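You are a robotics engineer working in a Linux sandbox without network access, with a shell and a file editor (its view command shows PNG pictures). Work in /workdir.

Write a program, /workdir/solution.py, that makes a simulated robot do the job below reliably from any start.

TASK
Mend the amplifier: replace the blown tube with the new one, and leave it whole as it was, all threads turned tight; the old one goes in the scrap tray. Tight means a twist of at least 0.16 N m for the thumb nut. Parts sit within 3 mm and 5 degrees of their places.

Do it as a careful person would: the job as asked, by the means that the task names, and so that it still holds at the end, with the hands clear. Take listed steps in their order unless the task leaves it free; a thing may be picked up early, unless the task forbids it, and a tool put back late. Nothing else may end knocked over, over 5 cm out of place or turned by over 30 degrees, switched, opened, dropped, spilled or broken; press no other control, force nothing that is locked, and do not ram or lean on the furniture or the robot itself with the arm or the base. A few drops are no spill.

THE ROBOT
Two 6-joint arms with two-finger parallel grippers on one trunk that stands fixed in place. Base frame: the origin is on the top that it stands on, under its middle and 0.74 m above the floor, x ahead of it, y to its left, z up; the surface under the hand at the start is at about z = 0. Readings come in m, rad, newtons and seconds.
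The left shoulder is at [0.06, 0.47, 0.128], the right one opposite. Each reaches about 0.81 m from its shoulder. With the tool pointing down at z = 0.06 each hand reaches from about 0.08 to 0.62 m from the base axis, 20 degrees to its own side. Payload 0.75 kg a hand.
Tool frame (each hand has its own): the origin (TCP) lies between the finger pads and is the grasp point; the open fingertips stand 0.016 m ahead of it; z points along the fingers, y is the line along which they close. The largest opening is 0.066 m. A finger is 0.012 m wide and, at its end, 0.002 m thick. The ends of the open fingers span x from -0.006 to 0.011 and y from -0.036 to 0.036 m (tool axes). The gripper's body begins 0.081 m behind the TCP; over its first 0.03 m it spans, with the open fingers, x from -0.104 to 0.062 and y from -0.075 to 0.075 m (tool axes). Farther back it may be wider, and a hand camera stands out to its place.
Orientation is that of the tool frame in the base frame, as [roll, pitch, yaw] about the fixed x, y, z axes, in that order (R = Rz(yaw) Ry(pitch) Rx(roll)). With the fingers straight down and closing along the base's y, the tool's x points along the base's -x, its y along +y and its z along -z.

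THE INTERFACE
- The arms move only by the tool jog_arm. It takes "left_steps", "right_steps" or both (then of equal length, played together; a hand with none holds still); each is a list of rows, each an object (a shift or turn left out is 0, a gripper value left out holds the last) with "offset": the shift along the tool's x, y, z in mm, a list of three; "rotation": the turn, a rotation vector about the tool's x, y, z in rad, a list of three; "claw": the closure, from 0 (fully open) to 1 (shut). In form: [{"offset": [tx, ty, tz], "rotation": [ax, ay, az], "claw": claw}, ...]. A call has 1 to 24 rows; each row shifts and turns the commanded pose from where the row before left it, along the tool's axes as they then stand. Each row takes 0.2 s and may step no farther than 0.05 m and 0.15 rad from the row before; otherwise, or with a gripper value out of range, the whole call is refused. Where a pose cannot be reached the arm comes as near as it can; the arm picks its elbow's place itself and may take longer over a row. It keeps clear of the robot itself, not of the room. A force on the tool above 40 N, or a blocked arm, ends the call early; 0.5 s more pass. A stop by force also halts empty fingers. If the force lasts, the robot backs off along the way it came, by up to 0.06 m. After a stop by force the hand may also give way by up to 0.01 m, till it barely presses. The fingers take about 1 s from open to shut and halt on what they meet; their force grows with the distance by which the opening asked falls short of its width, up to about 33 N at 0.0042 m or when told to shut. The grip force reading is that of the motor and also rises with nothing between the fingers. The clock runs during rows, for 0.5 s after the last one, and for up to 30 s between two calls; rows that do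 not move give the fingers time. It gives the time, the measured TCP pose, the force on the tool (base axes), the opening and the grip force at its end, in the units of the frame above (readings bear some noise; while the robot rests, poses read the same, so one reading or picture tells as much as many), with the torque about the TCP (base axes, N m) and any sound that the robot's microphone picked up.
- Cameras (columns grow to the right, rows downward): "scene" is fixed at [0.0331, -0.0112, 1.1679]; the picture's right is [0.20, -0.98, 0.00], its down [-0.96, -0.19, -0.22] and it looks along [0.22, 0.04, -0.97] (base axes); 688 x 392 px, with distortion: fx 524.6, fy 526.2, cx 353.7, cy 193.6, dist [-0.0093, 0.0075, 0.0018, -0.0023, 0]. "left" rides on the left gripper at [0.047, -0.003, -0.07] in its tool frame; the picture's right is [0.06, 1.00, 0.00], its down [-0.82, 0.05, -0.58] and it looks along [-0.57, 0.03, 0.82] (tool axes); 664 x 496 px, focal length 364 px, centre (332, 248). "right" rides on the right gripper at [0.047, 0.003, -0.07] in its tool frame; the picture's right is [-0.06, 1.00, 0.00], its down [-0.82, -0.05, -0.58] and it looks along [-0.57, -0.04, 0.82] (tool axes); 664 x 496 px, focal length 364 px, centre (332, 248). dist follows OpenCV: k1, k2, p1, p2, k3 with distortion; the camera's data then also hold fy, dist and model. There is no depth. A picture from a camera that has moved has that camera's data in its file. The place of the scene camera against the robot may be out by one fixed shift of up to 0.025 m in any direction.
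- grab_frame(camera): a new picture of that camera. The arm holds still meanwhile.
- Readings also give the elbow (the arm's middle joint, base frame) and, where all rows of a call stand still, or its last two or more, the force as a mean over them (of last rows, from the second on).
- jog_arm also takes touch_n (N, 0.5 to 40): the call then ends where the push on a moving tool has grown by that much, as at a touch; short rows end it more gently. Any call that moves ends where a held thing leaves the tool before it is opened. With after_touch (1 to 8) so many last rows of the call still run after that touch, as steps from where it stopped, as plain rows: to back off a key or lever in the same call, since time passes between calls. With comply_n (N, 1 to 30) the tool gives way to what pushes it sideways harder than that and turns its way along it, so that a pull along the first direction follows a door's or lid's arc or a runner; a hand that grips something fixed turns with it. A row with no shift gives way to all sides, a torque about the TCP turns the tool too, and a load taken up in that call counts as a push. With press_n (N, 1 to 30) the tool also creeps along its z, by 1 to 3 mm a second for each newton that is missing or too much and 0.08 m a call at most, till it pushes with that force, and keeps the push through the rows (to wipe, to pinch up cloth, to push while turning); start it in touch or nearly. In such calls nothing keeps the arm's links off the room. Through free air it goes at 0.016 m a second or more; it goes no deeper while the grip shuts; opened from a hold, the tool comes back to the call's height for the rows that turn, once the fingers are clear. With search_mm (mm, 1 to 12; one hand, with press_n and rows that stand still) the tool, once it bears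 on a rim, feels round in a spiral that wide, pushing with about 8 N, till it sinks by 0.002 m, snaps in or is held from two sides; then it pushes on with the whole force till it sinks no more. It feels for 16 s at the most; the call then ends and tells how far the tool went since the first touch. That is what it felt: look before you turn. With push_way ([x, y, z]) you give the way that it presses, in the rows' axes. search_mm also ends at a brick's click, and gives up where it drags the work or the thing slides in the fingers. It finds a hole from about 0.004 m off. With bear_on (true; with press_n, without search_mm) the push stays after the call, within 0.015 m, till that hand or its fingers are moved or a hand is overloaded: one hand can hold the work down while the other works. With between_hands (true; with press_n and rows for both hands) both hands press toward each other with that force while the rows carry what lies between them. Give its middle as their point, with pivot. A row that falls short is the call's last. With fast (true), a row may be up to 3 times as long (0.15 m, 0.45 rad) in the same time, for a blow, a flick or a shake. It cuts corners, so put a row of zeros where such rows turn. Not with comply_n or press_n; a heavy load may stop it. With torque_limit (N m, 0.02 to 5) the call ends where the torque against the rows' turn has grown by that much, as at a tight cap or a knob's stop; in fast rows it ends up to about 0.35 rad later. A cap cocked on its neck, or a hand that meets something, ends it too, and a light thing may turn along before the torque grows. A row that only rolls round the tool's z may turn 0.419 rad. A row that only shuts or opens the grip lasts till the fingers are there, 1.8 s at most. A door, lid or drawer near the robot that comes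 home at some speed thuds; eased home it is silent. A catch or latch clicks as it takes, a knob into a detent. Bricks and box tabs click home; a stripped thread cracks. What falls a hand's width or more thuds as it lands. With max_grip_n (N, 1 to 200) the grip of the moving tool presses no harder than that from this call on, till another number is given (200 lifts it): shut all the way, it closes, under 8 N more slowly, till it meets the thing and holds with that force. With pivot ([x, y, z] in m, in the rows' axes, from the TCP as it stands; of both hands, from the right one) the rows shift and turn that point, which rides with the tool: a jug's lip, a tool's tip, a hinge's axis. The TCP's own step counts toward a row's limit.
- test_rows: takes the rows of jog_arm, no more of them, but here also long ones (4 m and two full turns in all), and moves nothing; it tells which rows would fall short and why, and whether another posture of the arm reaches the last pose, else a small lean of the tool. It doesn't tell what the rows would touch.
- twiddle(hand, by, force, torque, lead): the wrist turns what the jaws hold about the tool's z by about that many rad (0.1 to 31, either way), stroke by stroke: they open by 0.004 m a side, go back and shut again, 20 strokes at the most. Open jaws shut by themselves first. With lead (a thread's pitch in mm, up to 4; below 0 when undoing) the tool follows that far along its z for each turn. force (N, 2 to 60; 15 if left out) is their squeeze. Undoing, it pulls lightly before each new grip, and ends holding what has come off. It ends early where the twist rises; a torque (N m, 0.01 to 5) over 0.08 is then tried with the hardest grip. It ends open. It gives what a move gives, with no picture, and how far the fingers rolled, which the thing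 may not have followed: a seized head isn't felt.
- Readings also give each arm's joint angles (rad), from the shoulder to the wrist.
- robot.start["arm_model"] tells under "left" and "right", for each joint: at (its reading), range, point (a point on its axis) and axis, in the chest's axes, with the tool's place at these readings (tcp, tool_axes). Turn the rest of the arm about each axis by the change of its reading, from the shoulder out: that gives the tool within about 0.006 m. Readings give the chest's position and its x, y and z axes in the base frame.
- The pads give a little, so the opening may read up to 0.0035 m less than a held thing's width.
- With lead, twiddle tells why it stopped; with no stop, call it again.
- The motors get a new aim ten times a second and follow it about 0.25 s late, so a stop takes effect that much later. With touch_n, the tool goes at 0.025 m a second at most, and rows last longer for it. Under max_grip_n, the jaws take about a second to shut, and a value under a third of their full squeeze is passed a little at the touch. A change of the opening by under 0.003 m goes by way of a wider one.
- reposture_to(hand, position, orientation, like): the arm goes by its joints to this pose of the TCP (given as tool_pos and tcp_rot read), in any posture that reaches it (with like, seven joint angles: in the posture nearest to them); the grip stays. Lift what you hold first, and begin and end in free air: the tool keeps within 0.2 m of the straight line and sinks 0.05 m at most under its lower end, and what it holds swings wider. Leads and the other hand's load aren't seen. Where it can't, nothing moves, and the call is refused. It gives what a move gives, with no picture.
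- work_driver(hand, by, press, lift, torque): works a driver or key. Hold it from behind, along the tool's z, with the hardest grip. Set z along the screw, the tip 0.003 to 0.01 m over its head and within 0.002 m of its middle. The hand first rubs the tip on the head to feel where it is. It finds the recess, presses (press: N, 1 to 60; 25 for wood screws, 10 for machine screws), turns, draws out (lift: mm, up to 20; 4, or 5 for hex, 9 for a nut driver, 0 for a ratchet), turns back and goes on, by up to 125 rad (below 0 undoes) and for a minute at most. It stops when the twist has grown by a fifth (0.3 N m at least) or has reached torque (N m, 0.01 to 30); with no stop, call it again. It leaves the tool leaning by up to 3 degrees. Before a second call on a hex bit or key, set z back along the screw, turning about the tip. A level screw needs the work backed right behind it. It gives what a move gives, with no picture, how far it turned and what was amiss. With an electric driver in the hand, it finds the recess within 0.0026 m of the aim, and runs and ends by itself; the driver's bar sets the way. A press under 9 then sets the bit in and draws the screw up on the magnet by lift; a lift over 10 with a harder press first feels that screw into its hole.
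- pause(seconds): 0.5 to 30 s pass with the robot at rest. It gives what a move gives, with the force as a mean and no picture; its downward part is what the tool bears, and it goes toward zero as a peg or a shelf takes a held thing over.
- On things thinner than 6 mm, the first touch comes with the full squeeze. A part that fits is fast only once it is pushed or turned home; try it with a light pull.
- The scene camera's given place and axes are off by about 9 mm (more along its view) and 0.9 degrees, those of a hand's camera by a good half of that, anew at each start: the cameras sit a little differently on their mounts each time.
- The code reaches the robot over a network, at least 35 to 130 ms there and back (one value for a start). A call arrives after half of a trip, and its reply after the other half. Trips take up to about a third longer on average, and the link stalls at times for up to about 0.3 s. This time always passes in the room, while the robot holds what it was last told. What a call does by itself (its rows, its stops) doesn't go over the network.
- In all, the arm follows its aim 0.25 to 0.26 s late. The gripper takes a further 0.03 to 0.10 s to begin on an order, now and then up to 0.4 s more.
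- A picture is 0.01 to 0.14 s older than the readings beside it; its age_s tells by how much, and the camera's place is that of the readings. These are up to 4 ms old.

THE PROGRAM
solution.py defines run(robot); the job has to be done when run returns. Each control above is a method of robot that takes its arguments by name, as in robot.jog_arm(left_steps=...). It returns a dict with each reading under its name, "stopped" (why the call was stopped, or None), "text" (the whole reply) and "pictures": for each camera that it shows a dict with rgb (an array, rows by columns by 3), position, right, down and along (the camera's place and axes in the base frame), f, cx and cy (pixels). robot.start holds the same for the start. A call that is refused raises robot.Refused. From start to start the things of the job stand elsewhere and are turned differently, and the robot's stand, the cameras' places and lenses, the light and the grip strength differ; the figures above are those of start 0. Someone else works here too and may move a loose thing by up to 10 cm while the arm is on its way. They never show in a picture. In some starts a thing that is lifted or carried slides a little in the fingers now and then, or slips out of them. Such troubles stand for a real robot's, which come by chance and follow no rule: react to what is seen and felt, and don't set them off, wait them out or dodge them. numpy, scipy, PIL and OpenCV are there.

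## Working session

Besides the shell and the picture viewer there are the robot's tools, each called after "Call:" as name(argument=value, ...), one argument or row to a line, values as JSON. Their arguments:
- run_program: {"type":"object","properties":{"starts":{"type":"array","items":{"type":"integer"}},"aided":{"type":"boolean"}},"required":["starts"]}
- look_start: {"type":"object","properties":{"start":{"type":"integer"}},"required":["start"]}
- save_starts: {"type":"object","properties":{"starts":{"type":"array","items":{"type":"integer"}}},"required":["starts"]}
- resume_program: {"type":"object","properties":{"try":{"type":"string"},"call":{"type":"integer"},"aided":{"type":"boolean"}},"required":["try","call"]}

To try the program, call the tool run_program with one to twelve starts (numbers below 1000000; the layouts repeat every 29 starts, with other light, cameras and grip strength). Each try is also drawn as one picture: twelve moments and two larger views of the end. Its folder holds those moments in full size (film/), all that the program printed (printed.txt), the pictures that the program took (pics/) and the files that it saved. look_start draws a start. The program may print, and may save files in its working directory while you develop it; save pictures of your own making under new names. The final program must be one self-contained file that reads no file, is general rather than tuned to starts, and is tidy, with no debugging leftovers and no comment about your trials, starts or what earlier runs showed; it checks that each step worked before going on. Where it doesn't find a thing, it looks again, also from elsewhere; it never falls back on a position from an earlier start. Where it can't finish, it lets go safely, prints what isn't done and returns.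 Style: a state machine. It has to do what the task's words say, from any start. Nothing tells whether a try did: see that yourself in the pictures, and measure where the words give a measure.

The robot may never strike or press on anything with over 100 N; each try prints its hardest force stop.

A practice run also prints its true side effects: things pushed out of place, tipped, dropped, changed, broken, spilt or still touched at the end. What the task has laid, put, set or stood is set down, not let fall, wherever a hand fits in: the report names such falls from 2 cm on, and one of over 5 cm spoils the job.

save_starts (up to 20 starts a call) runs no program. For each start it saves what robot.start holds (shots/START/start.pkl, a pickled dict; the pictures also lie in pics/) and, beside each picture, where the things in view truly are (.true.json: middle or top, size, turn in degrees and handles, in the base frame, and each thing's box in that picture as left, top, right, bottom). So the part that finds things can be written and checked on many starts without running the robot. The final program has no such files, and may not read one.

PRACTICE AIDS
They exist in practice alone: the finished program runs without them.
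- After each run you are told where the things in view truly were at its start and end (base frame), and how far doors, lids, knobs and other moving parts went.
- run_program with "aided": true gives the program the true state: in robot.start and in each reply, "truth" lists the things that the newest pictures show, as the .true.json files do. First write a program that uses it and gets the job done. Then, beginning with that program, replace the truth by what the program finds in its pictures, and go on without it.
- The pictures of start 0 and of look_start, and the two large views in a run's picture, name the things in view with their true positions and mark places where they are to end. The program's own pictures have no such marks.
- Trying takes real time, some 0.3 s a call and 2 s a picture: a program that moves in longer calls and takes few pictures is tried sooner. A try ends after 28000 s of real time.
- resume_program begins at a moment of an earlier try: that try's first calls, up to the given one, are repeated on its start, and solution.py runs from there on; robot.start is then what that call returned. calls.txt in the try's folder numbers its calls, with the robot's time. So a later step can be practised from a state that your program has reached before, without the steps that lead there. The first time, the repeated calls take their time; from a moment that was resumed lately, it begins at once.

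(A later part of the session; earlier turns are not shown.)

Call:
run_program(
  starts=[2001,2002,2003,2004,2005,2006,2007,2008,2009,2010,2011,2012],
)

```text
start 2001: the program ran to its end; ended at 911 s after 479 calls; force stops 0; side effects: none; picture: runs/032_start2001/film.png
truly, at the start (base frame, m): tube cage middle [0.297, -0.13, 0.123], turned -90.0 degrees; rectifier tube middle [0.297, -0.186, 0.102], turned -90.0 degrees; new tube middle [0.092, 0.037, 0.043], turned -19.0 degrees; thumb nut middle [0.297, -0.004, 0.068], turned -90.0 degrees; thumb nut middle [0.297, -0.256, 0.068], turned -90.0 degrees; blown tube middle [0.297, -0.13, 0.102], turned -90.0 degrees; scrap tray inside top [0.392, 0.105, 0.004], turned -90.0 degrees; tube amplifier middle [0.331, -0.13, 0.062], turned -90.0 degrees; tuner washer middle [0.338, 0.455, 0.016], turned 90.0 degrees; tuner washer middle [0.338, 0.495, 0.016], turned 90.0 degrees; tuner nut middle [0.376, 0.455, 0.012], turned 90.0 degrees; tuner nut middle [0.376, 0.495, 0.012], turned 90.0 degrees; peg board middle [0.357, 0.515, 0.01], turned -90.0 degrees; bass tuner middle [0.365, 0.637, 0.027], turned -90.0 degrees; bass neck middle [0.467, 0.516, 0.016], turned -90.0 degrees; bass tuner middle [0.365, 0.691, 0.027], turned -90.0 degrees
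truly, at the end (base frame, m): tube cage middle [0.296, -0.126, 0.123], turned -90.0 degrees; rectifier tube middle [0.295, -0.182, 0.102], turned -90.0 degrees; new tube middle [0.295, -0.126, 0.102], turned -90.0 degrees; thumb nut middle [0.295, 0.0, 0.067], turned -113.0 degrees; thumb nut middle [0.295, -0.252, 0.067], turned -95.0 degrees; blown tube middle [0.381, 0.107, 0.02], turned -89.0 degrees; scrap tray inside top [0.389, 0.105, 0.004], turned -90.0 degrees; tuner washer middle [0.338, 0.455, 0.016], turned 90.0 degrees; tuner washer middle [0.338, 0.495, 0.016], turned 90.0 degrees; peg board middle [0.357, 0.515, 0.01], turned -90.0 degrees; tuner nut middle [0.376, 0.455, 0.012], turned 90.0 degrees; tuner nut middle [0.376, 0.495, 0.012], turned 90.0 degrees; bass tuner middle [0.365, 0.637, 0.027], turned -90.0 degrees; gold pole piece middle [0.299, -0.716, 0.017], turned 90.0 degrees; bass tuner middle [0.365, 0.691, 0.027], turned -90.0 degrees; bass neck middle [0.467, 0.516, 0.016], turned -90.0 degrees
The amplifier is mended and the blown tube is in the scrap tray.

start 2002: the program ran to its end; ended at 877 s after 455 calls; force stops 0; side effects: none; picture: runs/032_start2002/film.png
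truly, at the start (base frame, m): tube cage middle [0.247, -0.08, 0.123], turned -90.0 degrees; rectifier tube middle [0.247, -0.136, 0.102], turned -90.0 degrees; new tube middle [0.081, 0.067, 0.043], turned 156.0 degrees; thumb nut middle [0.247, 0.046, 0.068], turned -90.0 degrees; thumb nut middle [0.247, -0.206, 0.068], turned -90.0 degrees; blown tube middle [0.247, -0.08, 0.102], turned -90.0 degrees; scrap tray inside top [0.342, 0.155, 0.004], turned -90.0 degrees; tube amplifier middle [0.281, -0.08, 0.062], turned -90.0 degrees; tuner washer middle [0.288, 0.505, 0.016], turned 90.0 degrees; tuner nut middle [0.326, 0.505, 0.012], turned 90.0 degrees; tuner washer middle [0.288, 0.545, 0.016], turned 90.0 degrees; tuner nut middle [0.326, 0.545, 0.012], turned 90.0 degrees; peg board middle [0.307, 0.565, 0.01], turned -90.0 degrees; bass neck middle [0.417, 0.566, 0.016], turned -90.0 degrees; amplifier leaflet middle [0.526, -0.144, 0.133], turned -100.0 degrees; bass neck leaflet middle [0.59, 0.56, 0.133], turned -90.0 degrees
truly, at the end (base frame, m): tube cage middle [0.246, -0.079, 0.123], turned -90.0 degrees; rectifier tube middle [0.247, -0.136, 0.102], turned -90.0 degrees; new tube middle [0.247, -0.08, 0.102], turned -89.0 degrees; thumb nut middle [0.247, 0.046, 0.067], turned 174.0 degrees; thumb nut middle [0.247, -0.206, 0.067], turned -93.0 degrees; blown tube middle [0.337, 0.165, 0.019], turned -77.0 degrees; scrap tray inside top [0.342, 0.155, 0.004], turned -90.0 degrees; tuner washer middle [0.288, 0.505, 0.016], turned 90.0 degrees; tuner washer middle [0.288, 0.545, 0.016], turned 90.0 degrees; tuner nut middle [0.326, 0.545, 0.012], turned 90.0 degrees; peg board middle [0.307, 0.565, 0.01], turned -90.0 degrees; gold pole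 piece middle [0.249, -0.666, 0.017], turned 90.0 degrees; silver pole piece middle [0.285, -0.666, 0.017], turned 90.0 degrees; bass neck middle [0.417, 0.566, 0.016], turned -90.0 degrees; bass tuner middle [0.315, 0.687, 0.027], turned -90.0 degrees; pole holder middle [0.267, -0.73, 0.007], turned -90.0 degrees
The amplifier is mended and the blown tube is in the scrap tray.

start 2003: the program ran to its end; ended at 900 s after 475 calls; force stops 0; side effects: none; picture: runs/032_start2003/film.png
truly, at the start (base frame, m): tube cage middle [0.247, -0.08, 0.123], turned -90.0 degrees; rectifier tube middle [0.247, -0.136, 0.102], turned -90.0 degrees; new tube middle [0.111, 0.224, 0.043], turned 0.0 degrees; thumb nut middle [0.247, 0.046, 0.068], turned -90.0 degrees; thumb nut middle [0.247, -0.206, 0.068], turned -90.0 degrees; blown tube middle [0.247, -0.08, 0.102], turned -90.0 degrees; scrap tray inside top [0.342, 0.155, 0.004], turned -90.0 degrees; tube amplifier middle [0.281, -0.08, 0.062], turned -90.0 degrees; tuner washer middle [0.288, 0.505, 0.016], turned 90.0 degrees; tuner nut middle [0.326, 0.505, 0.012], turned 90.0 degrees; tuner washer middle [0.288, 0.545, 0.016], turned 90.0 degrees; tuner nut middle [0.326, 0.545, 0.012], turned 90.0 degrees; peg board middle [0.307, 0.565, 0.01], turned -90.0 degrees; bass neck middle [0.417, 0.566, 0.016], turned -90.0 degrees; amplifier leaflet middle [0.542, -0.081, 0.133], turned -94.0 degrees; bass neck leaflet middle [0.59, 0.56, 0.133], turned -90.0 degrees
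truly, at the end (base frame, m): tube cage middle [0.248, -0.079, 0.123], turned -90.0 degrees; rectifier tube middle [0.247, -0.136, 0.102], turned -90.0 degrees; new tube middle [0.247, -0.08, 0.102], turned -91.0 degrees; thumb nut middle [0.247, 0.046, 0.067], turned -106.0 degrees; thumb nut middle [0.247, -0.206, 0.067], turned -111.0 degrees; blown tube middle [0.338, 0.161, 0.02], turned -76.0 degrees; scrap tray inside top [0.342, 0.155, 0.004], turned -90.0 degrees; tuner washer middle [0.288, 0.505, 0.016], turned 90.0 degrees; tuner washer middle [0.288, 0.545, 0.016], turned 90.0 degrees; tuner nut middle [0.326, 0.505, 0.012], turned 90.0 degrees; tuner nut middle [0.326, 0.545, 0.012], turned 90.0 degrees; peg board middle [0.307, 0.565, 0.01], turned -90.0 degrees; gold pole piece middle [0.249, -0.666, 0.017], turned 90.0 degrees; silver pole piece middle [0.285, -0.666, 0.017], turned 90.0 degrees; bass neck middle [0.417, 0.566, 0.016], turned -90.0 degrees; bass tuner middle [0.315, 0.687, 0.027], turned -90.0 degrees
The amplifier is mended and the blown tube is in the scrap tray.

start 2004: the program ran to its end; ended at 551 s after 271 calls; force stops 0; side effects: none; picture: runs/032_start2004/film.png
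truly, at the start (base frame, m): tube cage middle [0.197, -0.13, 0.123], turned -90.0 degrees; rectifier tube middle [0.197, -0.186, 0.102], turned -90.0 degrees; new tube middle [0.069, -0.143, 0.043], turned -70.0 degrees; thumb nut middle [0.197, -0.004, 0.068], turned -90.0 degrees; thumb nut middle [0.197, -0.256, 0.068], turned -90.0 degrees; blown tube middle [0.197, -0.13, 0.102], turned -90.0 degrees; scrap tray inside top [0.292, 0.105, 0.004], turned -90.0 degrees; tuner nut middle [0.276, 0.455, 0.012], turned 90.0 degrees; tuner nut middle [0.276, 0.495, 0.012], turned 90.0 degrees; bass neck middle [0.367, 0.516, 0.016], turned -90.0 degrees; peg board middle [0.257, 0.515, 0.01], turned -90.0 degrees; bass neck leaflet middle [0.541, 0.51, 0.133], turned -90.0 degrees; bass tuner middle [0.265, 0.637, 0.027], turned -90.0 degrees; bass tuner middle [0.265, 0.691, 0.027], turned -90.0 degrees; tube amplifier middle [0.231, -0.13, 0.062], turned -90.0 degrees; bass tuner middle [0.265, 0.745, 0.027], turned -90.0 degrees
truly, at the end (base frame, m): tube cage middle [-0.087, -0.227, 0.065], turned -89.0 degrees; rectifier tube middle [0.197, -0.186, 0.102], turned -90.0 degrees; new tube middle [0.069, -0.143, 0.043], turned -70.0 degrees; thumb nut middle [0.216, 0.05, 0.01], turned 176.0 degrees; thumb nut middle [0.238, -0.251, 0.066], turned -81.0 degrees; blown tube middle [0.197, -0.13, 0.102], turned -90.0 degrees; scrap tray inside top [0.293, 0.106, 0.004], turned -91.0 degrees; bass neck middle [0.367, 0.516, 0.016], turned -90.0 degrees; silver pole piece middle [0.235, -0.716, 0.017], turned 90.0 degrees; gold pole piece middle [0.199, -0.716, 0.017], turned 90.0 degrees; bass neck leaflet middle [0.541, 0.51, 0.133], turned -90.0 degrees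; tube amplifier middle [0.231, -0.13, 0.062], turned -90.0 degrees; pole holder middle [0.217, -0.78, 0.007], turned -90.0 degrees; cream bobbin middle [0.322, -0.79, 0.007], turned -90.0 degrees; black bobbin middle [0.382, -0.79, 0.007], turned -90.0 degrees
Stopped because the step recover keeps failing.
Not done: taking off the left thumb nut.
Not done: scrapping the blown tube.
Not done: fitting the new tube.
Not done: fitting the cage.
Not done: fitting the right thumb nut.
Not done: fitting the left thumb nut.

start 2005: the program ran to its end; ended at 1265 s after 679 calls; force stops 0; side effects: none; picture: runs/032_start2005/film.png
truly, at the start (base frame, m): tube cage middle [0.247, -0.08, 0.123], turned -90.0 degrees; rectifier tube middle [0.247, -0.136, 0.102], turned -90.0 degrees; new tube middle [0.091, 0.033, 0.016], turned -6.0 degrees; thumb nut middle [0.247, 0.046, 0.068], turned -90.0 degrees; thumb nut middle [0.247, -0.206, 0.068], turned -90.0 degrees; blown tube middle [0.247, -0.08, 0.102], turned -90.0 degrees; scrap tray inside top [0.342, 0.155, 0.004], turned -90.0 degrees; tube amplifier middle [0.281, -0.08, 0.062], turned -90.0 degrees; tuner washer middle [0.288, 0.505, 0.016], turned 90.0 degrees; tuner nut middle [0.326, 0.505, 0.012], turned 90.0 degrees; tuner washer middle [0.288, 0.545, 0.016], turned 90.0 degrees; tuner nut middle [0.326, 0.545, 0.012], turned 90.0 degrees; peg board middle [0.307, 0.565, 0.01], turned -90.0 degrees; bass neck middle [0.417, 0.566, 0.016], turned -90.0 degrees; amplifier leaflet middle [0.53, -0.051, 0.133], turned -88.0 degrees; bass neck leaflet middle [0.59, 0.56, 0.133], turned -90.0 degrees
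truly, at the end (base frame, m): tube cage middle [0.247, -0.08, 0.123], turned -90.0 degrees; rectifier tube middle [0.247, -0.136, 0.102], turned -90.0 degrees; new tube middle [0.247, -0.08, 0.102], turned -90.0 degrees; thumb nut middle [0.247, 0.046, 0.067], turned 174.0 degrees; blown tube middle [0.35, 0.134, 0.02], turned 70.0 degrees; gold pole piece middle [0.249, -0.666, 0.017], turned 90.0 degrees; silver pole piece middle [0.285, -0.666, 0.017], turned 90.0 degrees; bass neck middle [0.417, 0.566, 0.016], turned -90.0 degrees; pole holder middle [0.267, -0.73, 0.007], turned -90.0 degrees; cream bobbin middle [0.372, -0.74, 0.007], turned -90.0 degrees; bass neck leaflet middle [0.59, 0.56, 0.133], turned -90.0 degrees; scrap tray middle [0.342, 0.155, 0.016], turned -90.0 degrees; black bobbin middle [0.432, -0.74, 0.007], turned -90.0 degrees; tube rest middle [0.11, 0.133, 0.01], turned -96.0 degrees
The amplifier is mended and the blown tube is in the scrap tray.

start 2006: the program ran to its end; ended at 903 s after 485 calls; force stops 0; side effects: none; picture: runs/032_start2006/film.png
truly, at the start (base frame, m): tube cage middle [0.297, -0.23, 0.123], turned -90.0 degrees; rectifier tube middle [0.297, -0.286, 0.102], turned -90.0 degrees; new tube middle [0.031, -0.108, 0.043], turned 119.0 degrees; thumb nut middle [0.297, -0.104, 0.068], turned -90.0 degrees; thumb nut middle [0.297, -0.356, 0.068], turned -90.0 degrees; blown tube middle [0.297, -0.23, 0.102], turned -90.0 degrees; scrap tray inside top [0.392, 0.005, 0.004], turned -90.0 degrees; tuner washer middle [0.338, 0.395, 0.016], turned 90.0 degrees; bass tuner middle [0.365, 0.537, 0.027], turned -90.0 degrees; tube amplifier middle [0.331, -0.23, 0.062], turned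 -90.0 degrees; peg board middle [0.357, 0.415, 0.01], turned -90.0 degrees; tuner nut middle [0.376, 0.395, 0.012], turned 90.0 degrees; tuner washer middle [0.338, 0.355, 0.016], turned 90.0 degrees; bass tuner middle [0.365, 0.591, 0.027], turned -90.0 degrees; tuner nut middle [0.376, 0.355, 0.012], turned 90.0 degrees; bass neck middle [0.467, 0.416, 0.016], turned -90.0 degrees
truly, at the end (base frame, m): tube cage middle [0.297, -0.23, 0.123], turned -90.0 degrees; rectifier tube middle [0.297, -0.286, 0.102], turned -90.0 degrees; new tube middle [0.297, -0.23, 0.102], turned -91.0 degrees; thumb nut middle [0.297, -0.104, 0.067], turned -52.0 degrees; thumb nut middle [0.297, -0.356, 0.067], turned -96.0 degrees; blown tube middle [0.395, 0.006, 0.02], turned -91.0 degrees; scrap tray inside top [0.392, 0.005, 0.004], turned -90.0 degrees; tuner washer middle [0.338, 0.395, 0.016], turned 90.0 degrees; bass tuner middle [0.365, 0.537, 0.027], turned -90.0 degrees; tuner washer middle [0.338, 0.355, 0.016], turned 90.0 degrees; peg board middle [0.357, 0.415, 0.01], turned -90.0 degrees; tuner nut middle [0.376, 0.395, 0.012], turned 90.0 degrees; bass tuner middle [0.365, 0.591, 0.027], turned -90.0 degrees; tuner nut middle [0.376, 0.355, 0.012], turned 90.0 degrees; bass tuner middle [0.365, 0.645, 0.027], turned -90.0 degrees; tube amplifier middle [0.33, -0.23, 0.062], turned -90.0 degrees
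The amplifier is mended and the blown tube is in the scrap tray.

start 2007: the program ran to its end; ended at 929 s after 500 calls; force stops 0; side effects: none; picture: runs/032_start2007/film.png
truly, at the start (base frame, m): tube cage middle [0.247, -0.08, 0.123], turned -90.0 degrees; rectifier tube middle [0.247, -0.136, 0.102], turned -90.0 degrees; new tube middle [0.115, 0.267, 0.043], turned -148.0 degrees; thumb nut middle [0.247, 0.046, 0.068], turned -90.0 degrees; thumb nut middle [0.247, -0.206, 0.068], turned -90.0 degrees; blown tube middle [0.247, -0.08, 0.102], turned -90.0 degrees; scrap tray inside top [0.342, 0.155, 0.004], turned -90.0 degrees; tube amplifier middle [0.281, -0.08, 0.062], turned -90.0 degrees; tube rest middle [0.197, 0.145, 0.01], turned -90.0 degrees; scrap tray middle [0.342, 0.155, 0.016], turned -90.0 degrees; amplifier leaflet middle [0.537, -0.194, 0.133], turned -91.0 degrees
truly, at the end (base frame, m): tube cage middle [0.247, -0.079, 0.123], turned -90.0 degrees; rectifier tube middle [0.247, -0.136, 0.102], turned -90.0 degrees; new tube middle [0.247, -0.08, 0.102], turned -89.0 degrees; thumb nut middle [0.247, 0.046, 0.067], turned -107.0 degrees; thumb nut middle [0.247, -0.206, 0.067], turned -110.0 degrees; blown tube middle [0.333, 0.141, 0.019], turned -71.0 degrees; tuner washer middle [0.288, 0.505, 0.016], turned 90.0 degrees; tuner washer middle [0.288, 0.545, 0.016], turned 90.0 degrees; tuner nut middle [0.326, 0.505, 0.012], turned 90.0 degrees; tuner nut middle [0.326, 0.545, 0.012], turned 90.0 degrees; peg board middle [0.307, 0.565, 0.01], turned -90.0 degrees; gold pole piece middle [0.249, -0.666, 0.017], turned 90.0 degrees; silver pole piece middle [0.285, -0.666, 0.017], turned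 90.0 degrees; bass neck middle [0.417, 0.566, 0.016], turned -90.0 degrees; pole holder middle [0.267, -0.73, 0.007], turned -90.0 degrees; cream bobbin middle [0.372, -0.74, 0.007], turned -90.0 degrees
The amplifier is mended and the blown tube is in the scrap tray.

start 2008: the program ran to its end; ended at 864 s after 470 calls; force stops 0; side effects: none; picture: runs/032_start2008/film.png
truly, at the start (base frame, m): tube cage middle [0.247, -0.13, 0.123], turned -90.0 degrees; rectifier tube middle [0.247, -0.186, 0.102], turned -90.0 degrees; new tube middle [0.299, 0.203, 0.043], turned -5.0 degrees; thumb nut middle [0.247, -0.004, 0.068], turned -90.0 degrees; thumb nut middle [0.247, -0.256, 0.068], turned -90.0 degrees; blown tube middle [0.247, -0.13, 0.102], turned -90.0 degrees; scrap tray inside top [0.342, 0.105, 0.004], turned -90.0 degrees; tube amplifier middle [0.281, -0.13, 0.062], turned -90.0 degrees; tuner washer middle [0.288, 0.455, 0.016], turned 90.0 degrees; tuner washer middle [0.288, 0.495, 0.016], turned 90.0 degrees; tuner nut middle [0.326, 0.455, 0.012], turned 90.0 degrees; tuner nut middle [0.326, 0.495, 0.012], turned 90.0 degrees; peg board middle [0.307, 0.515, 0.01], turned -90.0 degrees; bass neck middle [0.417, 0.516, 0.016], turned -90.0 degrees; bass tuner middle [0.315, 0.637, 0.027], turned -90.0 degrees; amplifier leaflet middle [0.536, -0.081, 0.133], turned -87.0 degrees
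truly, at the end (base frame, m): tube cage middle [0.248, -0.129, 0.123], turned -90.0 degrees; rectifier tube middle [0.247, -0.186, 0.102], turned -90.0 degrees; new tube middle [0.247, -0.13, 0.102], turned -90.0 degrees; thumb nut middle [0.247, -0.004, 0.067], turned -106.0 degrees; thumb nut middle [0.247, -0.256, 0.067], turned -85.0 degrees; blown tube middle [0.349, 0.107, 0.02], turned -87.0 degrees; scrap tray inside top [0.342, 0.105, 0.004], turned -90.0 degrees; tuner washer middle [0.288, 0.455, 0.016], turned 90.0 degrees; tuner washer middle [0.288, 0.495, 0.016], turned 90.0 degrees; tuner nut middle [0.326, 0.455, 0.012], turned 90.0 degrees; tuner nut middle [0.326, 0.495, 0.012], turned 90.0 degrees; peg board middle [0.307, 0.515, 0.01], turned -90.0 degrees; bass tuner middle [0.315, 0.637, 0.027], turned -90.0 degrees; bass neck middle [0.417, 0.516, 0.016], turned -90.0 degrees; bass tuner middle [0.315, 0.691, 0.027], turned -90.0 degrees; gold pole piece middle [0.249, -0.716, 0.017], turned 90.0 degrees
The amplifier is mended and the blown tube is in the scrap tray.

start 2009: the program ran to its end; ended at 873 s after 450 calls; force stops 0; side effects: none; picture: runs/032_start2009/film.png
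truly, at the start (base frame, m): tube cage middle [0.247, -0.08, 0.123], turned -90.0 degrees; rectifier tube middle [0.247, -0.136, 0.102], turned -90.0 degrees; new tube middle [0.178, 0.004, 0.039], turned -54.0 degrees; thumb nut middle [0.247, 0.046, 0.068], turned -90.0 degrees; thumb nut middle [0.247, -0.206, 0.068], turned -90.0 degrees; blown tube middle [0.247, -0.08, 0.102], turned -90.0 degrees; scrap tray inside top [0.342, 0.155, 0.004], turned -90.0 degrees; tube amplifier middle [0.281, -0.08, 0.062], turned -90.0 degrees; tuner washer middle [0.288, 0.505, 0.016], turned 90.0 degrees; tuner nut middle [0.326, 0.505, 0.012], turned 90.0 degrees; tuner washer middle [0.288, 0.545, 0.016], turned 90.0 degrees; tuner nut middle [0.326, 0.545, 0.012], turned 90.0 degrees; peg board middle [0.307, 0.565, 0.01], turned -90.0 degrees; amplifier leaflet middle [0.531, -0.137, 0.133], turned -83.0 degrees; bass neck middle [0.417, 0.566, 0.016], turned -90.0 degrees; bass neck leaflet middle [0.59, 0.56, 0.133], turned -90.0 degrees
truly, at the end (base frame, m): tube cage middle [0.247, -0.08, 0.123], turned -90.0 degrees; rectifier tube middle [0.247, -0.136, 0.102], turned -90.0 degrees; new tube middle [0.247, -0.08, 0.102], turned -91.0 degrees; thumb nut middle [0.247, 0.046, 0.067], turned -111.0 degrees; thumb nut middle [0.247, -0.206, 0.067], turned -91.0 degrees; blown tube middle [0.344, 0.162, 0.02], turned -75.0 degrees; scrap tray inside top [0.342, 0.155, 0.004], turned -90.0 degrees; tuner washer middle [0.288, 0.505, 0.016], turned 90.0 degrees; tuner washer middle [0.288, 0.545, 0.016], turned 90.0 degrees; tuner nut middle [0.326, 0.505, 0.012], turned 90.0 degrees; tuner nut middle [0.326, 0.545, 0.012], turned 90.0 degrees; peg board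 middle [0.307, 0.565, 0.01], turned -90.0 degrees; gold pole piece middle [0.249, -0.666, 0.017], turned 90.0 degrees; silver pole piece middle [0.285, -0.666, 0.017], turned 90.0 degrees; bass neck middle [0.417, 0.566, 0.016], turned -90.0 degrees; bass tuner middle [0.315, 0.687, 0.027], turned -90.0 degrees
The amplifier is mended and the blown tube is in the scrap tray.

start 2010: the program ran to its end; ended at 1032 s after 540 calls; force stops 0; side effects: none; picture: runs/032_start2010/film.png
truly, at the start (base frame, m): tube cage middle [0.147, -0.08, 0.123], turned -90.0 degrees; rectifier tube middle [0.147, -0.136, 0.102], turned -90.0 degrees; new tube middle [0.137, 0.238, 0.043], turned -156.0 degrees; thumb nut middle [0.147, 0.046, 0.068], turned -90.0 degrees; thumb nut middle [0.147, -0.206, 0.068], turned -90.0 degrees; blown tube middle [0.147, -0.08, 0.102], turned -90.0 degrees; scrap tray inside top [0.242, 0.155, 0.004], turned -90.0 degrees; tube amplifier middle [0.181, -0.08, 0.062], turned -90.0 degrees; amplifier leaflet middle [0.443, -0.205, 0.133], turned -101.0 degrees; scrap tray middle [0.242, 0.155, 0.016], turned -90.0 degrees; tube rest middle [0.097, 0.145, 0.01], turned -90.0 degrees
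truly, at the end (base frame, m): tube cage middle [0.148, -0.079, 0.123], turned -90.0 degrees; rectifier tube middle [0.147, -0.136, 0.102], turned -90.0 degrees; new tube middle [0.147, -0.08, 0.102], turned -88.0 degrees; thumb nut middle [0.147, 0.046, 0.067], turned -109.0 degrees; thumb nut middle [0.147, -0.206, 0.067], turned -95.0 degrees; blown tube middle [0.243, 0.166, 0.019], turned -73.0 degrees; scrap tray inside top [0.242, 0.155, 0.004], turned -90.0 degrees; tuner washer middle [0.188, 0.505, 0.016], turned 90.0 degrees; tuner nut middle [0.226, 0.505, 0.012], turned 90.0 degrees; tuner washer middle [0.188, 0.545, 0.016], turned 90.0 degrees; tuner nut middle [0.226, 0.545, 0.012], turned 90.0 degrees; peg board middle [0.207, 0.565, 0.01], turned -90.0 degrees; bass neck middle [0.317, 0.566, 0.016], turned -90.0 degrees; silver pole piece middle [0.185, -0.666, 0.017], turned 90.0 degrees; bass neck leaflet middle [0.491, 0.56, 0.133], turned -90.0 degrees; bass tuner middle [0.215, 0.687, 0.027], turned -90.0 degrees
The amplifier is mended and the blown tube is in the scrap tray.

start 2011: the program ran to its end; ended at 887 s after 469 calls; force stops 0; side effects: none; picture: runs/032_start2011/film.png
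truly, at the start (base frame, m): tube cage middle [0.147, -0.08, 0.123], turned -90.0 degrees; new tube middle [0.021, 0.188, 0.043], turned 137.0 degrees; thumb nut middle [0.147, 0.046, 0.068], turned -90.0 degrees; thumb nut middle [0.147, -0.206, 0.068], turned -90.0 degrees; scrap tray inside top [0.242, 0.155, 0.004], turned -90.0 degrees; amplifier leaflet middle [0.465, -0.177, 0.133], turned -87.0 degrees; bass neck leaflet middle [0.491, 0.56, 0.133], turned -90.0 degrees; tuner nut middle [0.226, 0.505, 0.012], turned 90.0 degrees; tube amplifier middle [0.181, -0.08, 0.062], turned -90.0 degrees; tuner washer middle [0.188, 0.505, 0.016], turned 90.0 degrees; bass neck middle [0.317, 0.566, 0.016], turned -90.0 degrees; tuner washer middle [0.188, 0.545, 0.016], turned 90.0 degrees; peg board middle [0.207, 0.565, 0.01], turned -90.0 degrees; bass tuner middle [0.215, 0.687, 0.027], turned -90.0 degrees; bass tuner middle [0.215, 0.741, 0.027], turned -90.0 degrees
truly, at the end (base frame, m): tube cage middle [0.146, -0.08, 0.123], turned -90.0 degrees; thumb nut middle [0.147, 0.046, 0.067], turned -94.0 degrees; thumb nut middle [0.147, -0.206, 0.067], turned -123.0 degrees; blown tube middle [0.237, 0.156, 0.02], turned -75.0 degrees; scrap tray inside top [0.242, 0.155, 0.004], turned -90.0 degrees; tuner washer middle [0.188, 0.505, 0.016], turned 90.0 degrees; tuner nut middle [0.226, 0.505, 0.012], turned 90.0 degrees; tuner washer middle [0.188, 0.545, 0.016], turned 90.0 degrees; tuner nut middle [0.226, 0.545, 0.012], turned 90.0 degrees; peg board middle [0.207, 0.565, 0.01], turned -90.0 degrees; bass neck middle [0.317, 0.566, 0.016], turned -90.0 degrees; silver pole piece middle [0.185, -0.666, 0.017], turned 90.0 degrees; gold pole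 piece middle [0.149, -0.666, 0.017], turned 90.0 degrees; bass neck leaflet middle [0.491, 0.56, 0.133], turned -90.0 degrees; bass tuner middle [0.215, 0.687, 0.027], turned -90.0 degrees; pole holder middle [0.167, -0.73, 0.007], turned -90.0 degrees
The amplifier is mended and the blown tube is in the scrap tray.

start 2012: the program ran to its end; ended at 924 s after 491 calls; force stops 0; side effects: none; picture: runs/032_start2012/film.png
truly, at the start (base frame, m): tube cage middle [0.297, -0.23, 0.123], turned -90.0 degrees; new tube middle [0.082, -0.095, 0.043], turned 48.0 degrees; thumb nut middle [0.297, -0.104, 0.068], turned -90.0 degrees; thumb nut middle [0.297, -0.356, 0.068], turned -90.0 degrees; blown tube middle [0.297, -0.23, 0.102], turned -90.0 degrees; scrap tray inside top [0.392, 0.005, 0.004], turned -90.0 degrees; tube amplifier middle [0.331, -0.23, 0.062], turned -90.0 degrees; tuner washer middle [0.338, 0.395, 0.016], turned 90.0 degrees; bass tuner middle [0.365, 0.537, 0.027], turned -90.0 degrees; peg board middle [0.357, 0.415, 0.01], turned -90.0 degrees; tuner nut middle [0.376, 0.395, 0.012], turned 90.0 degrees; tuner washer middle [0.338, 0.355, 0.016], turned 90.0 degrees; bass tuner middle [0.365, 0.591, 0.027], turned -90.0 degrees; tuner nut middle [0.376, 0.355, 0.012], turned 90.0 degrees; bass neck middle [0.467, 0.416, 0.016], turned -90.0 degrees; bass tuner middle [0.365, 0.645, 0.027], turned -90.0 degrees
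truly, at the end (base frame, m): tube cage middle [0.297, -0.229, 0.123], turned -90.0 degrees; rectifier tube middle [0.297, -0.286, 0.102], turned -90.0 degrees; new tube middle [0.297, -0.23, 0.102], turned -91.0 degrees; thumb nut middle [0.297, -0.104, 0.067], turned -98.0 degrees; thumb nut middle [0.297, -0.356, 0.067], turned -97.0 degrees; blown tube middle [0.39, 0.009, 0.02], turned -89.0 degrees; scrap tray inside top [0.392, 0.005, 0.004], turned -90.0 degrees; tuner washer middle [0.338, 0.395, 0.016], turned 90.0 degrees; bass tuner middle [0.365, 0.537, 0.027], turned -90.0 degrees; peg board middle [0.357, 0.415, 0.01], turned -90.0 degrees; tuner washer middle [0.338, 0.355, 0.016], turned 90.0 degrees; tuner nut middle [0.376, 0.395, 0.012], turned 90.0 degrees; bass tuner middle [0.365, 0.591, 0.027], turned -90.0 degrees; tuner nut middle [0.376, 0.355, 0.012], turned 90.0 degrees; bass tuner middle [0.365, 0.645, 0.027], turned -90.0 degrees; tube amplifier middle [0.331, -0.23, 0.062], turned -90.0 degrees
The amplifier is mended and the blown tube is in the scrap tray.
```

```bash
cd /workdir; cp solution.py old/final_v9.py; tools/seg 031_start306 99 392 | grep -E '===|!!!|locate|gauge' | cut -c1-170 | head -90
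```

```text
=== #99 lift_nut right nut
#100   locate right nut: ok f54 0.87/0.65 n75 of1 [-0.0 -126.2 65.9][-0.0 -0.0] yaw 94.0 d0.2mm 0.4deg TRUE-est[0.0 0.2 -0.4] yaw -68 tilt 0
#108   gauge right nut: ok f56 0.90/0.64 n57 of1 [0.8 -125.3 78.7][0.8 -1.0] yaw 94.2 d0.7mm 0.9deg TRUE-est[0.3 0.4 -0.2] yaw 23 tilt 3
!!! TROUBLE the right nut left the fingers
=== #109 recover right nut
=== #113 find right nut
#116   locate right nut: ok f60 0.94/0.80 n32 of7 [34.3 -145.8 72.8][-169.5 -60.4] yaw 39.4 d43.7mm 179.6deg TRUE-est[-0.3 -0.2 0.7] yaw 268 tilt 180
#118   locate right nut: ok f67 0.95/0.66 n77 of1 [34.2 -146.0 72.9][-171.3 -55.0] yaw 35.3 d0.3mm 0.5deg TRUE-est[-0.2 -0.0 0.6] yaw 268 tilt 180
=== #118 pick right nut
#120   locate right nut: ok f69 0.98/0.45 n46 of1 [34.1 -146.0 72.8][-179.9 -2.5] yaw 0.8 d0.1mm 0.4deg TRUE-est[-0.1 -0.0 0.7] yaw 268 tilt 180
#122   locate right nut: ok f71 0.97/0.68 n90 of1 [34.2 -145.9 72.9][177.7 -28.4] yaw -19.7 d0.1mm 0.8deg TRUE-est[-0.2 -0.1 0.6] yaw 268 tilt 180
#126   locate right nut: ok f73 1.00/0.45 n70 of1 [34.1 -145.8 73.3][52.6 172.0] yaw 144.7 d0.4mm 0.4deg TRUE-est[-0.1 -0.2 0.2] yaw 268 tilt 180
#133   gauge right nut: ok f75 0.86/0.75 n51 of1 [34.1 -146.5 99.4][139.2 -112.9] yaw -79.4 d0.6mm 0.4deg TRUE-est[-0.1 0.6 -0.9] yaw 268 tilt 179
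=== #133 set_aside right nut
#139   gauge right nut: ok f78 0.83/0.67 n50 of1 [105.9 -293.3 44.3][-63.1 -64.1] yaw -105.0 d0.5mm 0.2deg TRUE-est[-0.5 1.1 -1.3] yaw 136 tilt 90
#142   gauge right nut: ok f80 0.73/0.40 n44 of8 [104.9 -294.2 18.5][-63.4 -63.6] yaw -105.1 d0.1mm 0.2deg TRUE-est[-0.5 1.9 -0.6] yaw 135 tilt 90
#150   locate right nut: ok f89 0.80/0.49 n49 of1 [105.8 -294.5 12.1][-64.7 -62.9] yaw -106.1 d0.5mm 0.6deg TRUE-est[-0.6 1.1 -0.0] yaw 135 tilt 90
=== #150 pick right nut
#153   locate right nut: ok f91 0.89/0.70 n39 of1 [105.3 -294.3 13.5][-63.8 -63.8] yaw -105.3 d1.5mm 0.8deg TRUE-est[-0.0 1.0 -1.5] yaw 135 tilt 90
#160   gauge right nut: ok f93 0.86/0.68 n36 of1 [106.9 -293.9 40.9][-64.5 -63.8] yaw -106.1 d1.1mm 0.9deg TRUE-est[-0.6 0.5 -1.8] yaw 135 tilt 90
=== #160 set_aside right nut
#163   gauge right nut: ok f96 0.86/0.68 n36 of1 [124.6 -294.7 42.0][-63.7 -64.2] yaw -105.3 d0.1mm 0.4deg TRUE-est[-1.3 0.4 -2.0] yaw 136 tilt 89
#165   gauge right nut: ok f98 0.81/0.65 n34 of1 [125.0 -295.1 19.1][-63.6 -63.9] yaw -105.0 d0.3mm 0.3deg TRUE-est[-0.7 0.8 -2.1] yaw 136 tilt 89
#173   locate right nut: ok f100 0.93/0.71 n39 of1 [127.0 -295.4 13.1][-63.6 -64.0] yaw -105.5 d0.2mm 0.4deg TRUE-est[0.3 1.1 -1.0] yaw 135 tilt 90
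=== #173 pick right nut
#176   locate right nut: ok f102 0.91/0.71 n40 of1 [127.1 -295.5 12.8][-63.6 -64.0] yaw -105.5 d0.3mm 0.0deg TRUE-est[0.2 1.2 -0.8] yaw 135 tilt 90
#184   gauge right nut: ok f104 0.89/0.66 n32 of1 [126.7 -295.1 39.8][-64.4 -64.1] yaw -106.1 d0.9mm 1.0deg TRUE-est[-0.4 0.8 -1.7] yaw 135 tilt 90
=== #184 set_aside right nut
#187   gauge right nut: ok f107 0.89/0.65 n33 of1 [125.2 -294.1 42.1][-62.4 -64.6] yaw -105.4 d0.2mm 0.2deg TRUE-est[-0.8 0.9 -2.1] yaw 137 tilt 89
#189   gauge right nut: ok f109 0.86/0.66 n31 of1 [125.2 -293.7 20.1][-62.4 -64.9] yaw -104.8 d0.2mm 0.3deg TRUE-est[-0.8 1.5 -2.1] yaw 137 tilt 89
#197   locate right nut: ok f111 0.93/0.71 n40 of1 [127.3 -294.3 13.0][-62.2 -65.3] yaw -105.4 d1.2mm 0.5deg TRUE-est[0.2 1.1 -0.9] yaw 137 tilt 90
=== #197 pick right nut
#200   locate right nut: ok f113 0.89/0.74 n39 of1 [127.9 -293.9 13.2][-62.3 -65.3] yaw -105.5 d0.7mm 0.1deg TRUE-est[-0.4 0.7 -1.1] yaw 137 tilt 90
#207   gauge right nut: ok f115 0.88/0.68 n37 of1 [128.1 -296.2 40.2][-63.1 -66.3] yaw -105.5 d1.0mm 1.0deg TRUE-est[-0.7 1.1 -2.0] yaw 136 tilt 90
=== #207 set_aside right nut
#210   gauge right nut: ok f118 0.88/0.68 n37 of1 [130.4 -293.5 41.8][-61.0 -66.4] yaw -105.0 d0.2mm 0.2deg TRUE-est[-0.8 1.4 -1.8] yaw 138 tilt 89
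#212   gauge right nut: ok f120 0.88/0.63 n35 of1 [130.2 -294.9 21.3][-61.7 -65.5] yaw -105.7 d0.3mm 0.3deg TRUE-est[0.2 1.8 -1.3] yaw 138 tilt 89
#220   locate right nut: ok f122 0.89/0.73 n39 of1 [132.6 -293.6 13.0][-61.2 -66.3] yaw -105.5 d0.5mm 0.4deg TRUE-est[-0.1 1.6 -1.0] yaw 137 tilt 90
=== #220 pick right nut
#223   locate right nut: ok f124 0.91/0.71 n40 of1 [132.9 -293.2 13.3][-61.4 -66.2] yaw -105.6 d0.6mm 0.1deg TRUE-est[-0.4 1.1 -1.2] yaw 137 tilt 90
#231   gauge right nut: ok f126 0.82/0.71 n40 of1 [134.4 -293.8 43.0][-61.5 -67.3] yaw -105.6 d0.8mm 0.9deg TRUE-est[-0.9 0.7 -1.9] yaw 138 tilt 90
=== #231 set_aside right nut
#234   gauge right nut: ok f129 0.80/0.71 n39 of2 [135.6 -295.2 42.2][-60.7 -66.8] yaw -105.3 d0.1mm 0.2deg TRUE-est[-1.1 1.2 -2.2] yaw 138 tilt 89
#236   gauge right nut: ok f132 0.82/0.67 n40 of1 [134.6 -293.4 20.7][-60.7 -66.8] yaw -105.3 d0.2mm 0.3deg TRUE-est[-1.1 1.3 -1.7] yaw 139 tilt 89
#244   locate right nut: ok f134 0.91/0.72 n40 of1 [138.1 -292.6 13.3][-59.9 -67.6] yaw -105.1 d0.9mm 0.5deg TRUE-est[-0.5 1.7 -1.3] yaw 138 tilt 90
=== #244 pick right nut
#247   locate right nut: ok f136 0.89/0.73 n39 of1 [138.6 -292.2 13.4][-60.2 -67.3] yaw -105.3 d0.6mm 0.3deg TRUE-est[-1.0 1.2 -1.3] yaw 138 tilt 90
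#253   gauge right nut: ok f138 0.86/0.68 n32 of1 [138.4 -292.1 40.4][-60.1 -67.8] yaw -105.3 d0.5mm 0.5deg TRUE-est[-0.7 1.1 -1.3] yaw 139 tilt 90
=== #253 set_aside right nut
#256   gauge right nut: ok f141 0.86/0.66 n32 of1 [140.2 -293.7 42.5][-59.7 -67.8] yaw -105.1 d0.2mm 0.4deg TRUE-est[-0.6 0.7 -1.4] yaw 139 tilt 89
#258   gauge right nut: ok f143 0.86/0.64 n32 of1 [139.4 -294.5 19.9][-59.8 -67.3] yaw -105.3 d0.2mm 0.4deg TRUE-est[-0.8 1.5 -1.9] yaw 139 tilt 89
#266   locate right nut: ok f145 0.90/0.71 n38 of1 [142.4 -294.4 13.0][-59.6 -67.8] yaw -105.6 d0.5mm 0.5deg TRUE-est[-0.8 1.4 -1.0] yaw 139 tilt 90
=== #266 pick right nut
#269   locate right nut: ok f147 0.93/0.72 n41 of1 [142.0 -294.7 13.1][-59.5 -67.8] yaw -105.5 d0.5mm 0.0deg TRUE-est[-0.4 1.8 -1.1] yaw 139 tilt 90
#276   gauge right nut: ok f149 0.86/0.65 n32 of1 [141.6 -293.2 39.9][-58.9 -68.6] yaw -104.7 d1.0mm 1.1deg TRUE-est[0.1 1.3 -1.8] yaw 140 tilt 89
=== #276 set_aside right nut
#279   gauge right nut: ok f152 0.86/0.66 n31 of1 [140.7 -294.3 42.6][-59.0 -67.6] yaw -105.7 d0.2mm 0.4deg TRUE-est[-1.0 0.4 -1.7] yaw 139 tilt 89
#281   gauge right nut: ok f154 0.86/0.60 n32 of1 [139.8 -295.1 21.2][-59.2 -68.0] yaw -105.4 d0.3mm 0.3deg TRUE-est[-1.2 1.2 -2.2] yaw 140 tilt 89
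#289   locate right nut: ok f156 0.93/0.70 n39 of1 [142.6 -294.5 13.3][-58.7 -68.6] yaw -105.2 d0.7mm 0.6deg TRUE-est[-1.0 1.6 -1.2] yaw 140 tilt 90
=== #289 pick right nut
#292   locate right nut: ok f158 0.91/0.72 n40 of1 [142.0 -294.6 13.1][-58.6 -68.6] yaw -105.1 d0.7mm 0.0deg TRUE-est[-0.3 1.7 -1.0] yaw 140 tilt 90
#298   gauge right nut: ok f160 0.81/0.70 n35 of1 [143.3 -294.9 41.2][-58.7 -69.1] yaw -105.4 d1.1mm 0.5deg TRUE-est[-0.6 1.1 -2.1] yaw 139 tilt 90
=== #298 set_aside right nut
#301   gauge right nut: ok f163 0.84/0.70 n36 of1 [144.9 -294.3 42.5][-58.3 -68.9] yaw -105.1 d0.1mm 0.2deg TRUE-est[-0.2 1.5 -1.5] yaw 140 tilt 90
#303   gauge right nut: ok f165 0.83/0.64 n35 of1 [144.9 -296.1 21.2][-58.8 -68.4] yaw -105.9 d0.2mm 0.3deg TRUE-est[-0.3 1.2 -2.2] yaw 140 tilt 89
#311   locate right nut: ok f167 0.90/0.71 n37 of1 [147.9 -293.1 13.2][-58.4 -68.8] yaw -105.8 d0.9mm 0.4deg TRUE-est[-0.2 1.2 -1.1] yaw 140 tilt 90
=== #311 pick right nut
#314   locate right nut: ok f169 0.88/0.75 n38 of1 [148.5 -292.7 13.3][-58.3 -69.0] yaw -105.7 d0.7mm 0.1deg TRUE-est[-0.7 0.9 -1.3] yaw 140 tilt 90
#320   gauge right nut: ok f171 0.87/0.62 n34 of1 [147.7 -292.4 39.0][-58.4 -69.3] yaw -105.8 d0.7mm 0.8deg TRUE-est[0.1 1.6 -1.9] yaw 140 tilt 90
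=== #320 set_aside right nut
!!! TROUBLE the right nut left the fingers
=== #322 recover right nut
!!! TROUBLE the left hand was stopped: stopped in row 1 (right hand): the held thing left the tool
=== #323 recover right nut
=== #327 find right nut
#331   locate right nut: ok f176 0.94/0.81 n34 of7 [156.8 -300.8 -0.2][0.0 0.0] yaw -0.3 d44.7mm 129.0deg TRUE-est[1.2 1.8 0.7] yaw 217 tilt 0
#335   locate right nut: ok f183 0.95/0.89 n82 of1 [157.3 -300.3 0.2][-0.0 0.1] yaw -0.4 d0.8mm 0.1deg TRUE-est[0.7 1.3 0.3] yaw 217 tilt 0
=== #335 pick right nut
#337   locate right nut: ok f185 1.00/0.85 n50 of1 [157.5 -300.5 -0.1][-0.0 0.0] yaw -0.2 d0.4mm 0.2deg TRUE-est[0.5 1.5 0.6] yaw 217 tilt 0
#341   locate right nut: ok f187 0.97/0.83 n97 of1 [156.6 -300.7 -0.3][-0.1 0.1] yaw -0.3 d0.9mm 0.1deg TRUE-est[1.4 1.7 0.8] yaw 217 tilt 0
#344   locate right nut: ok f189 0.97/0.88 n68 of1 [157.3 -300.7 0.9][-0.2 -0.0] yaw 0.6 d1.4mm 0.9deg TRUE-est[0.7 1.7 -0.4] yaw 217 tilt 0
#351   gauge right nut: ok f191 1.00/0.87 n63 of1 [156.4 -300.1 26.9][-0.1 0.3] yaw 0.5 d0.3mm 0.2deg TRUE-est[0.6 1.1 -0.4] yaw 217 tilt 0
=== #351 set_aside right nut
#354   gauge right nut: ok f194 1.00/0.87 n63 of1 [145.3 -309.2 30.3][0.1 0.0] yaw 0.0 d0.0mm 0.1deg TRUE-est[0.7 1.3 -0.8] yaw 217 tilt 0
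#356   gauge right nut: ok f196 1.00/0.89 n63 of1 [145.0 -309.2 7.9][0.1 -0.2] yaw -0.3 d0.0mm 0.2deg TRUE-est[1.0 1.2 -0.4] yaw 216 tilt 0
#364   locate right nut: ok f198 1.00/0.89 n68 of1 [144.5 -309.6 0.1][-0.1 0.0] yaw 1.0 d1.0mm 1.3deg TRUE-est[1.5 1.6 0.4] yaw 216 tilt 0
=== #364 pick cage
#368   locate cage: ok f200 1.00/0.87 n96 of1 [0.2 -0.2 58.1][-0.1 -0.1] yaw 0.0 d0.3mm 0.2deg TRUE-est[-0.1 0.1 -0.6] yaw 0 tilt 0
#375   gauge cage: ok f202 1.00/0.71 n23 of1 [-0.1 0.4 170.2][0.2 -0.0] yaw -0.0 d0.8mm 0.4deg TRUE-est[0.1 -0.2 -0.7] yaw 0 tilt 0
=== #375 set_aside cage
```

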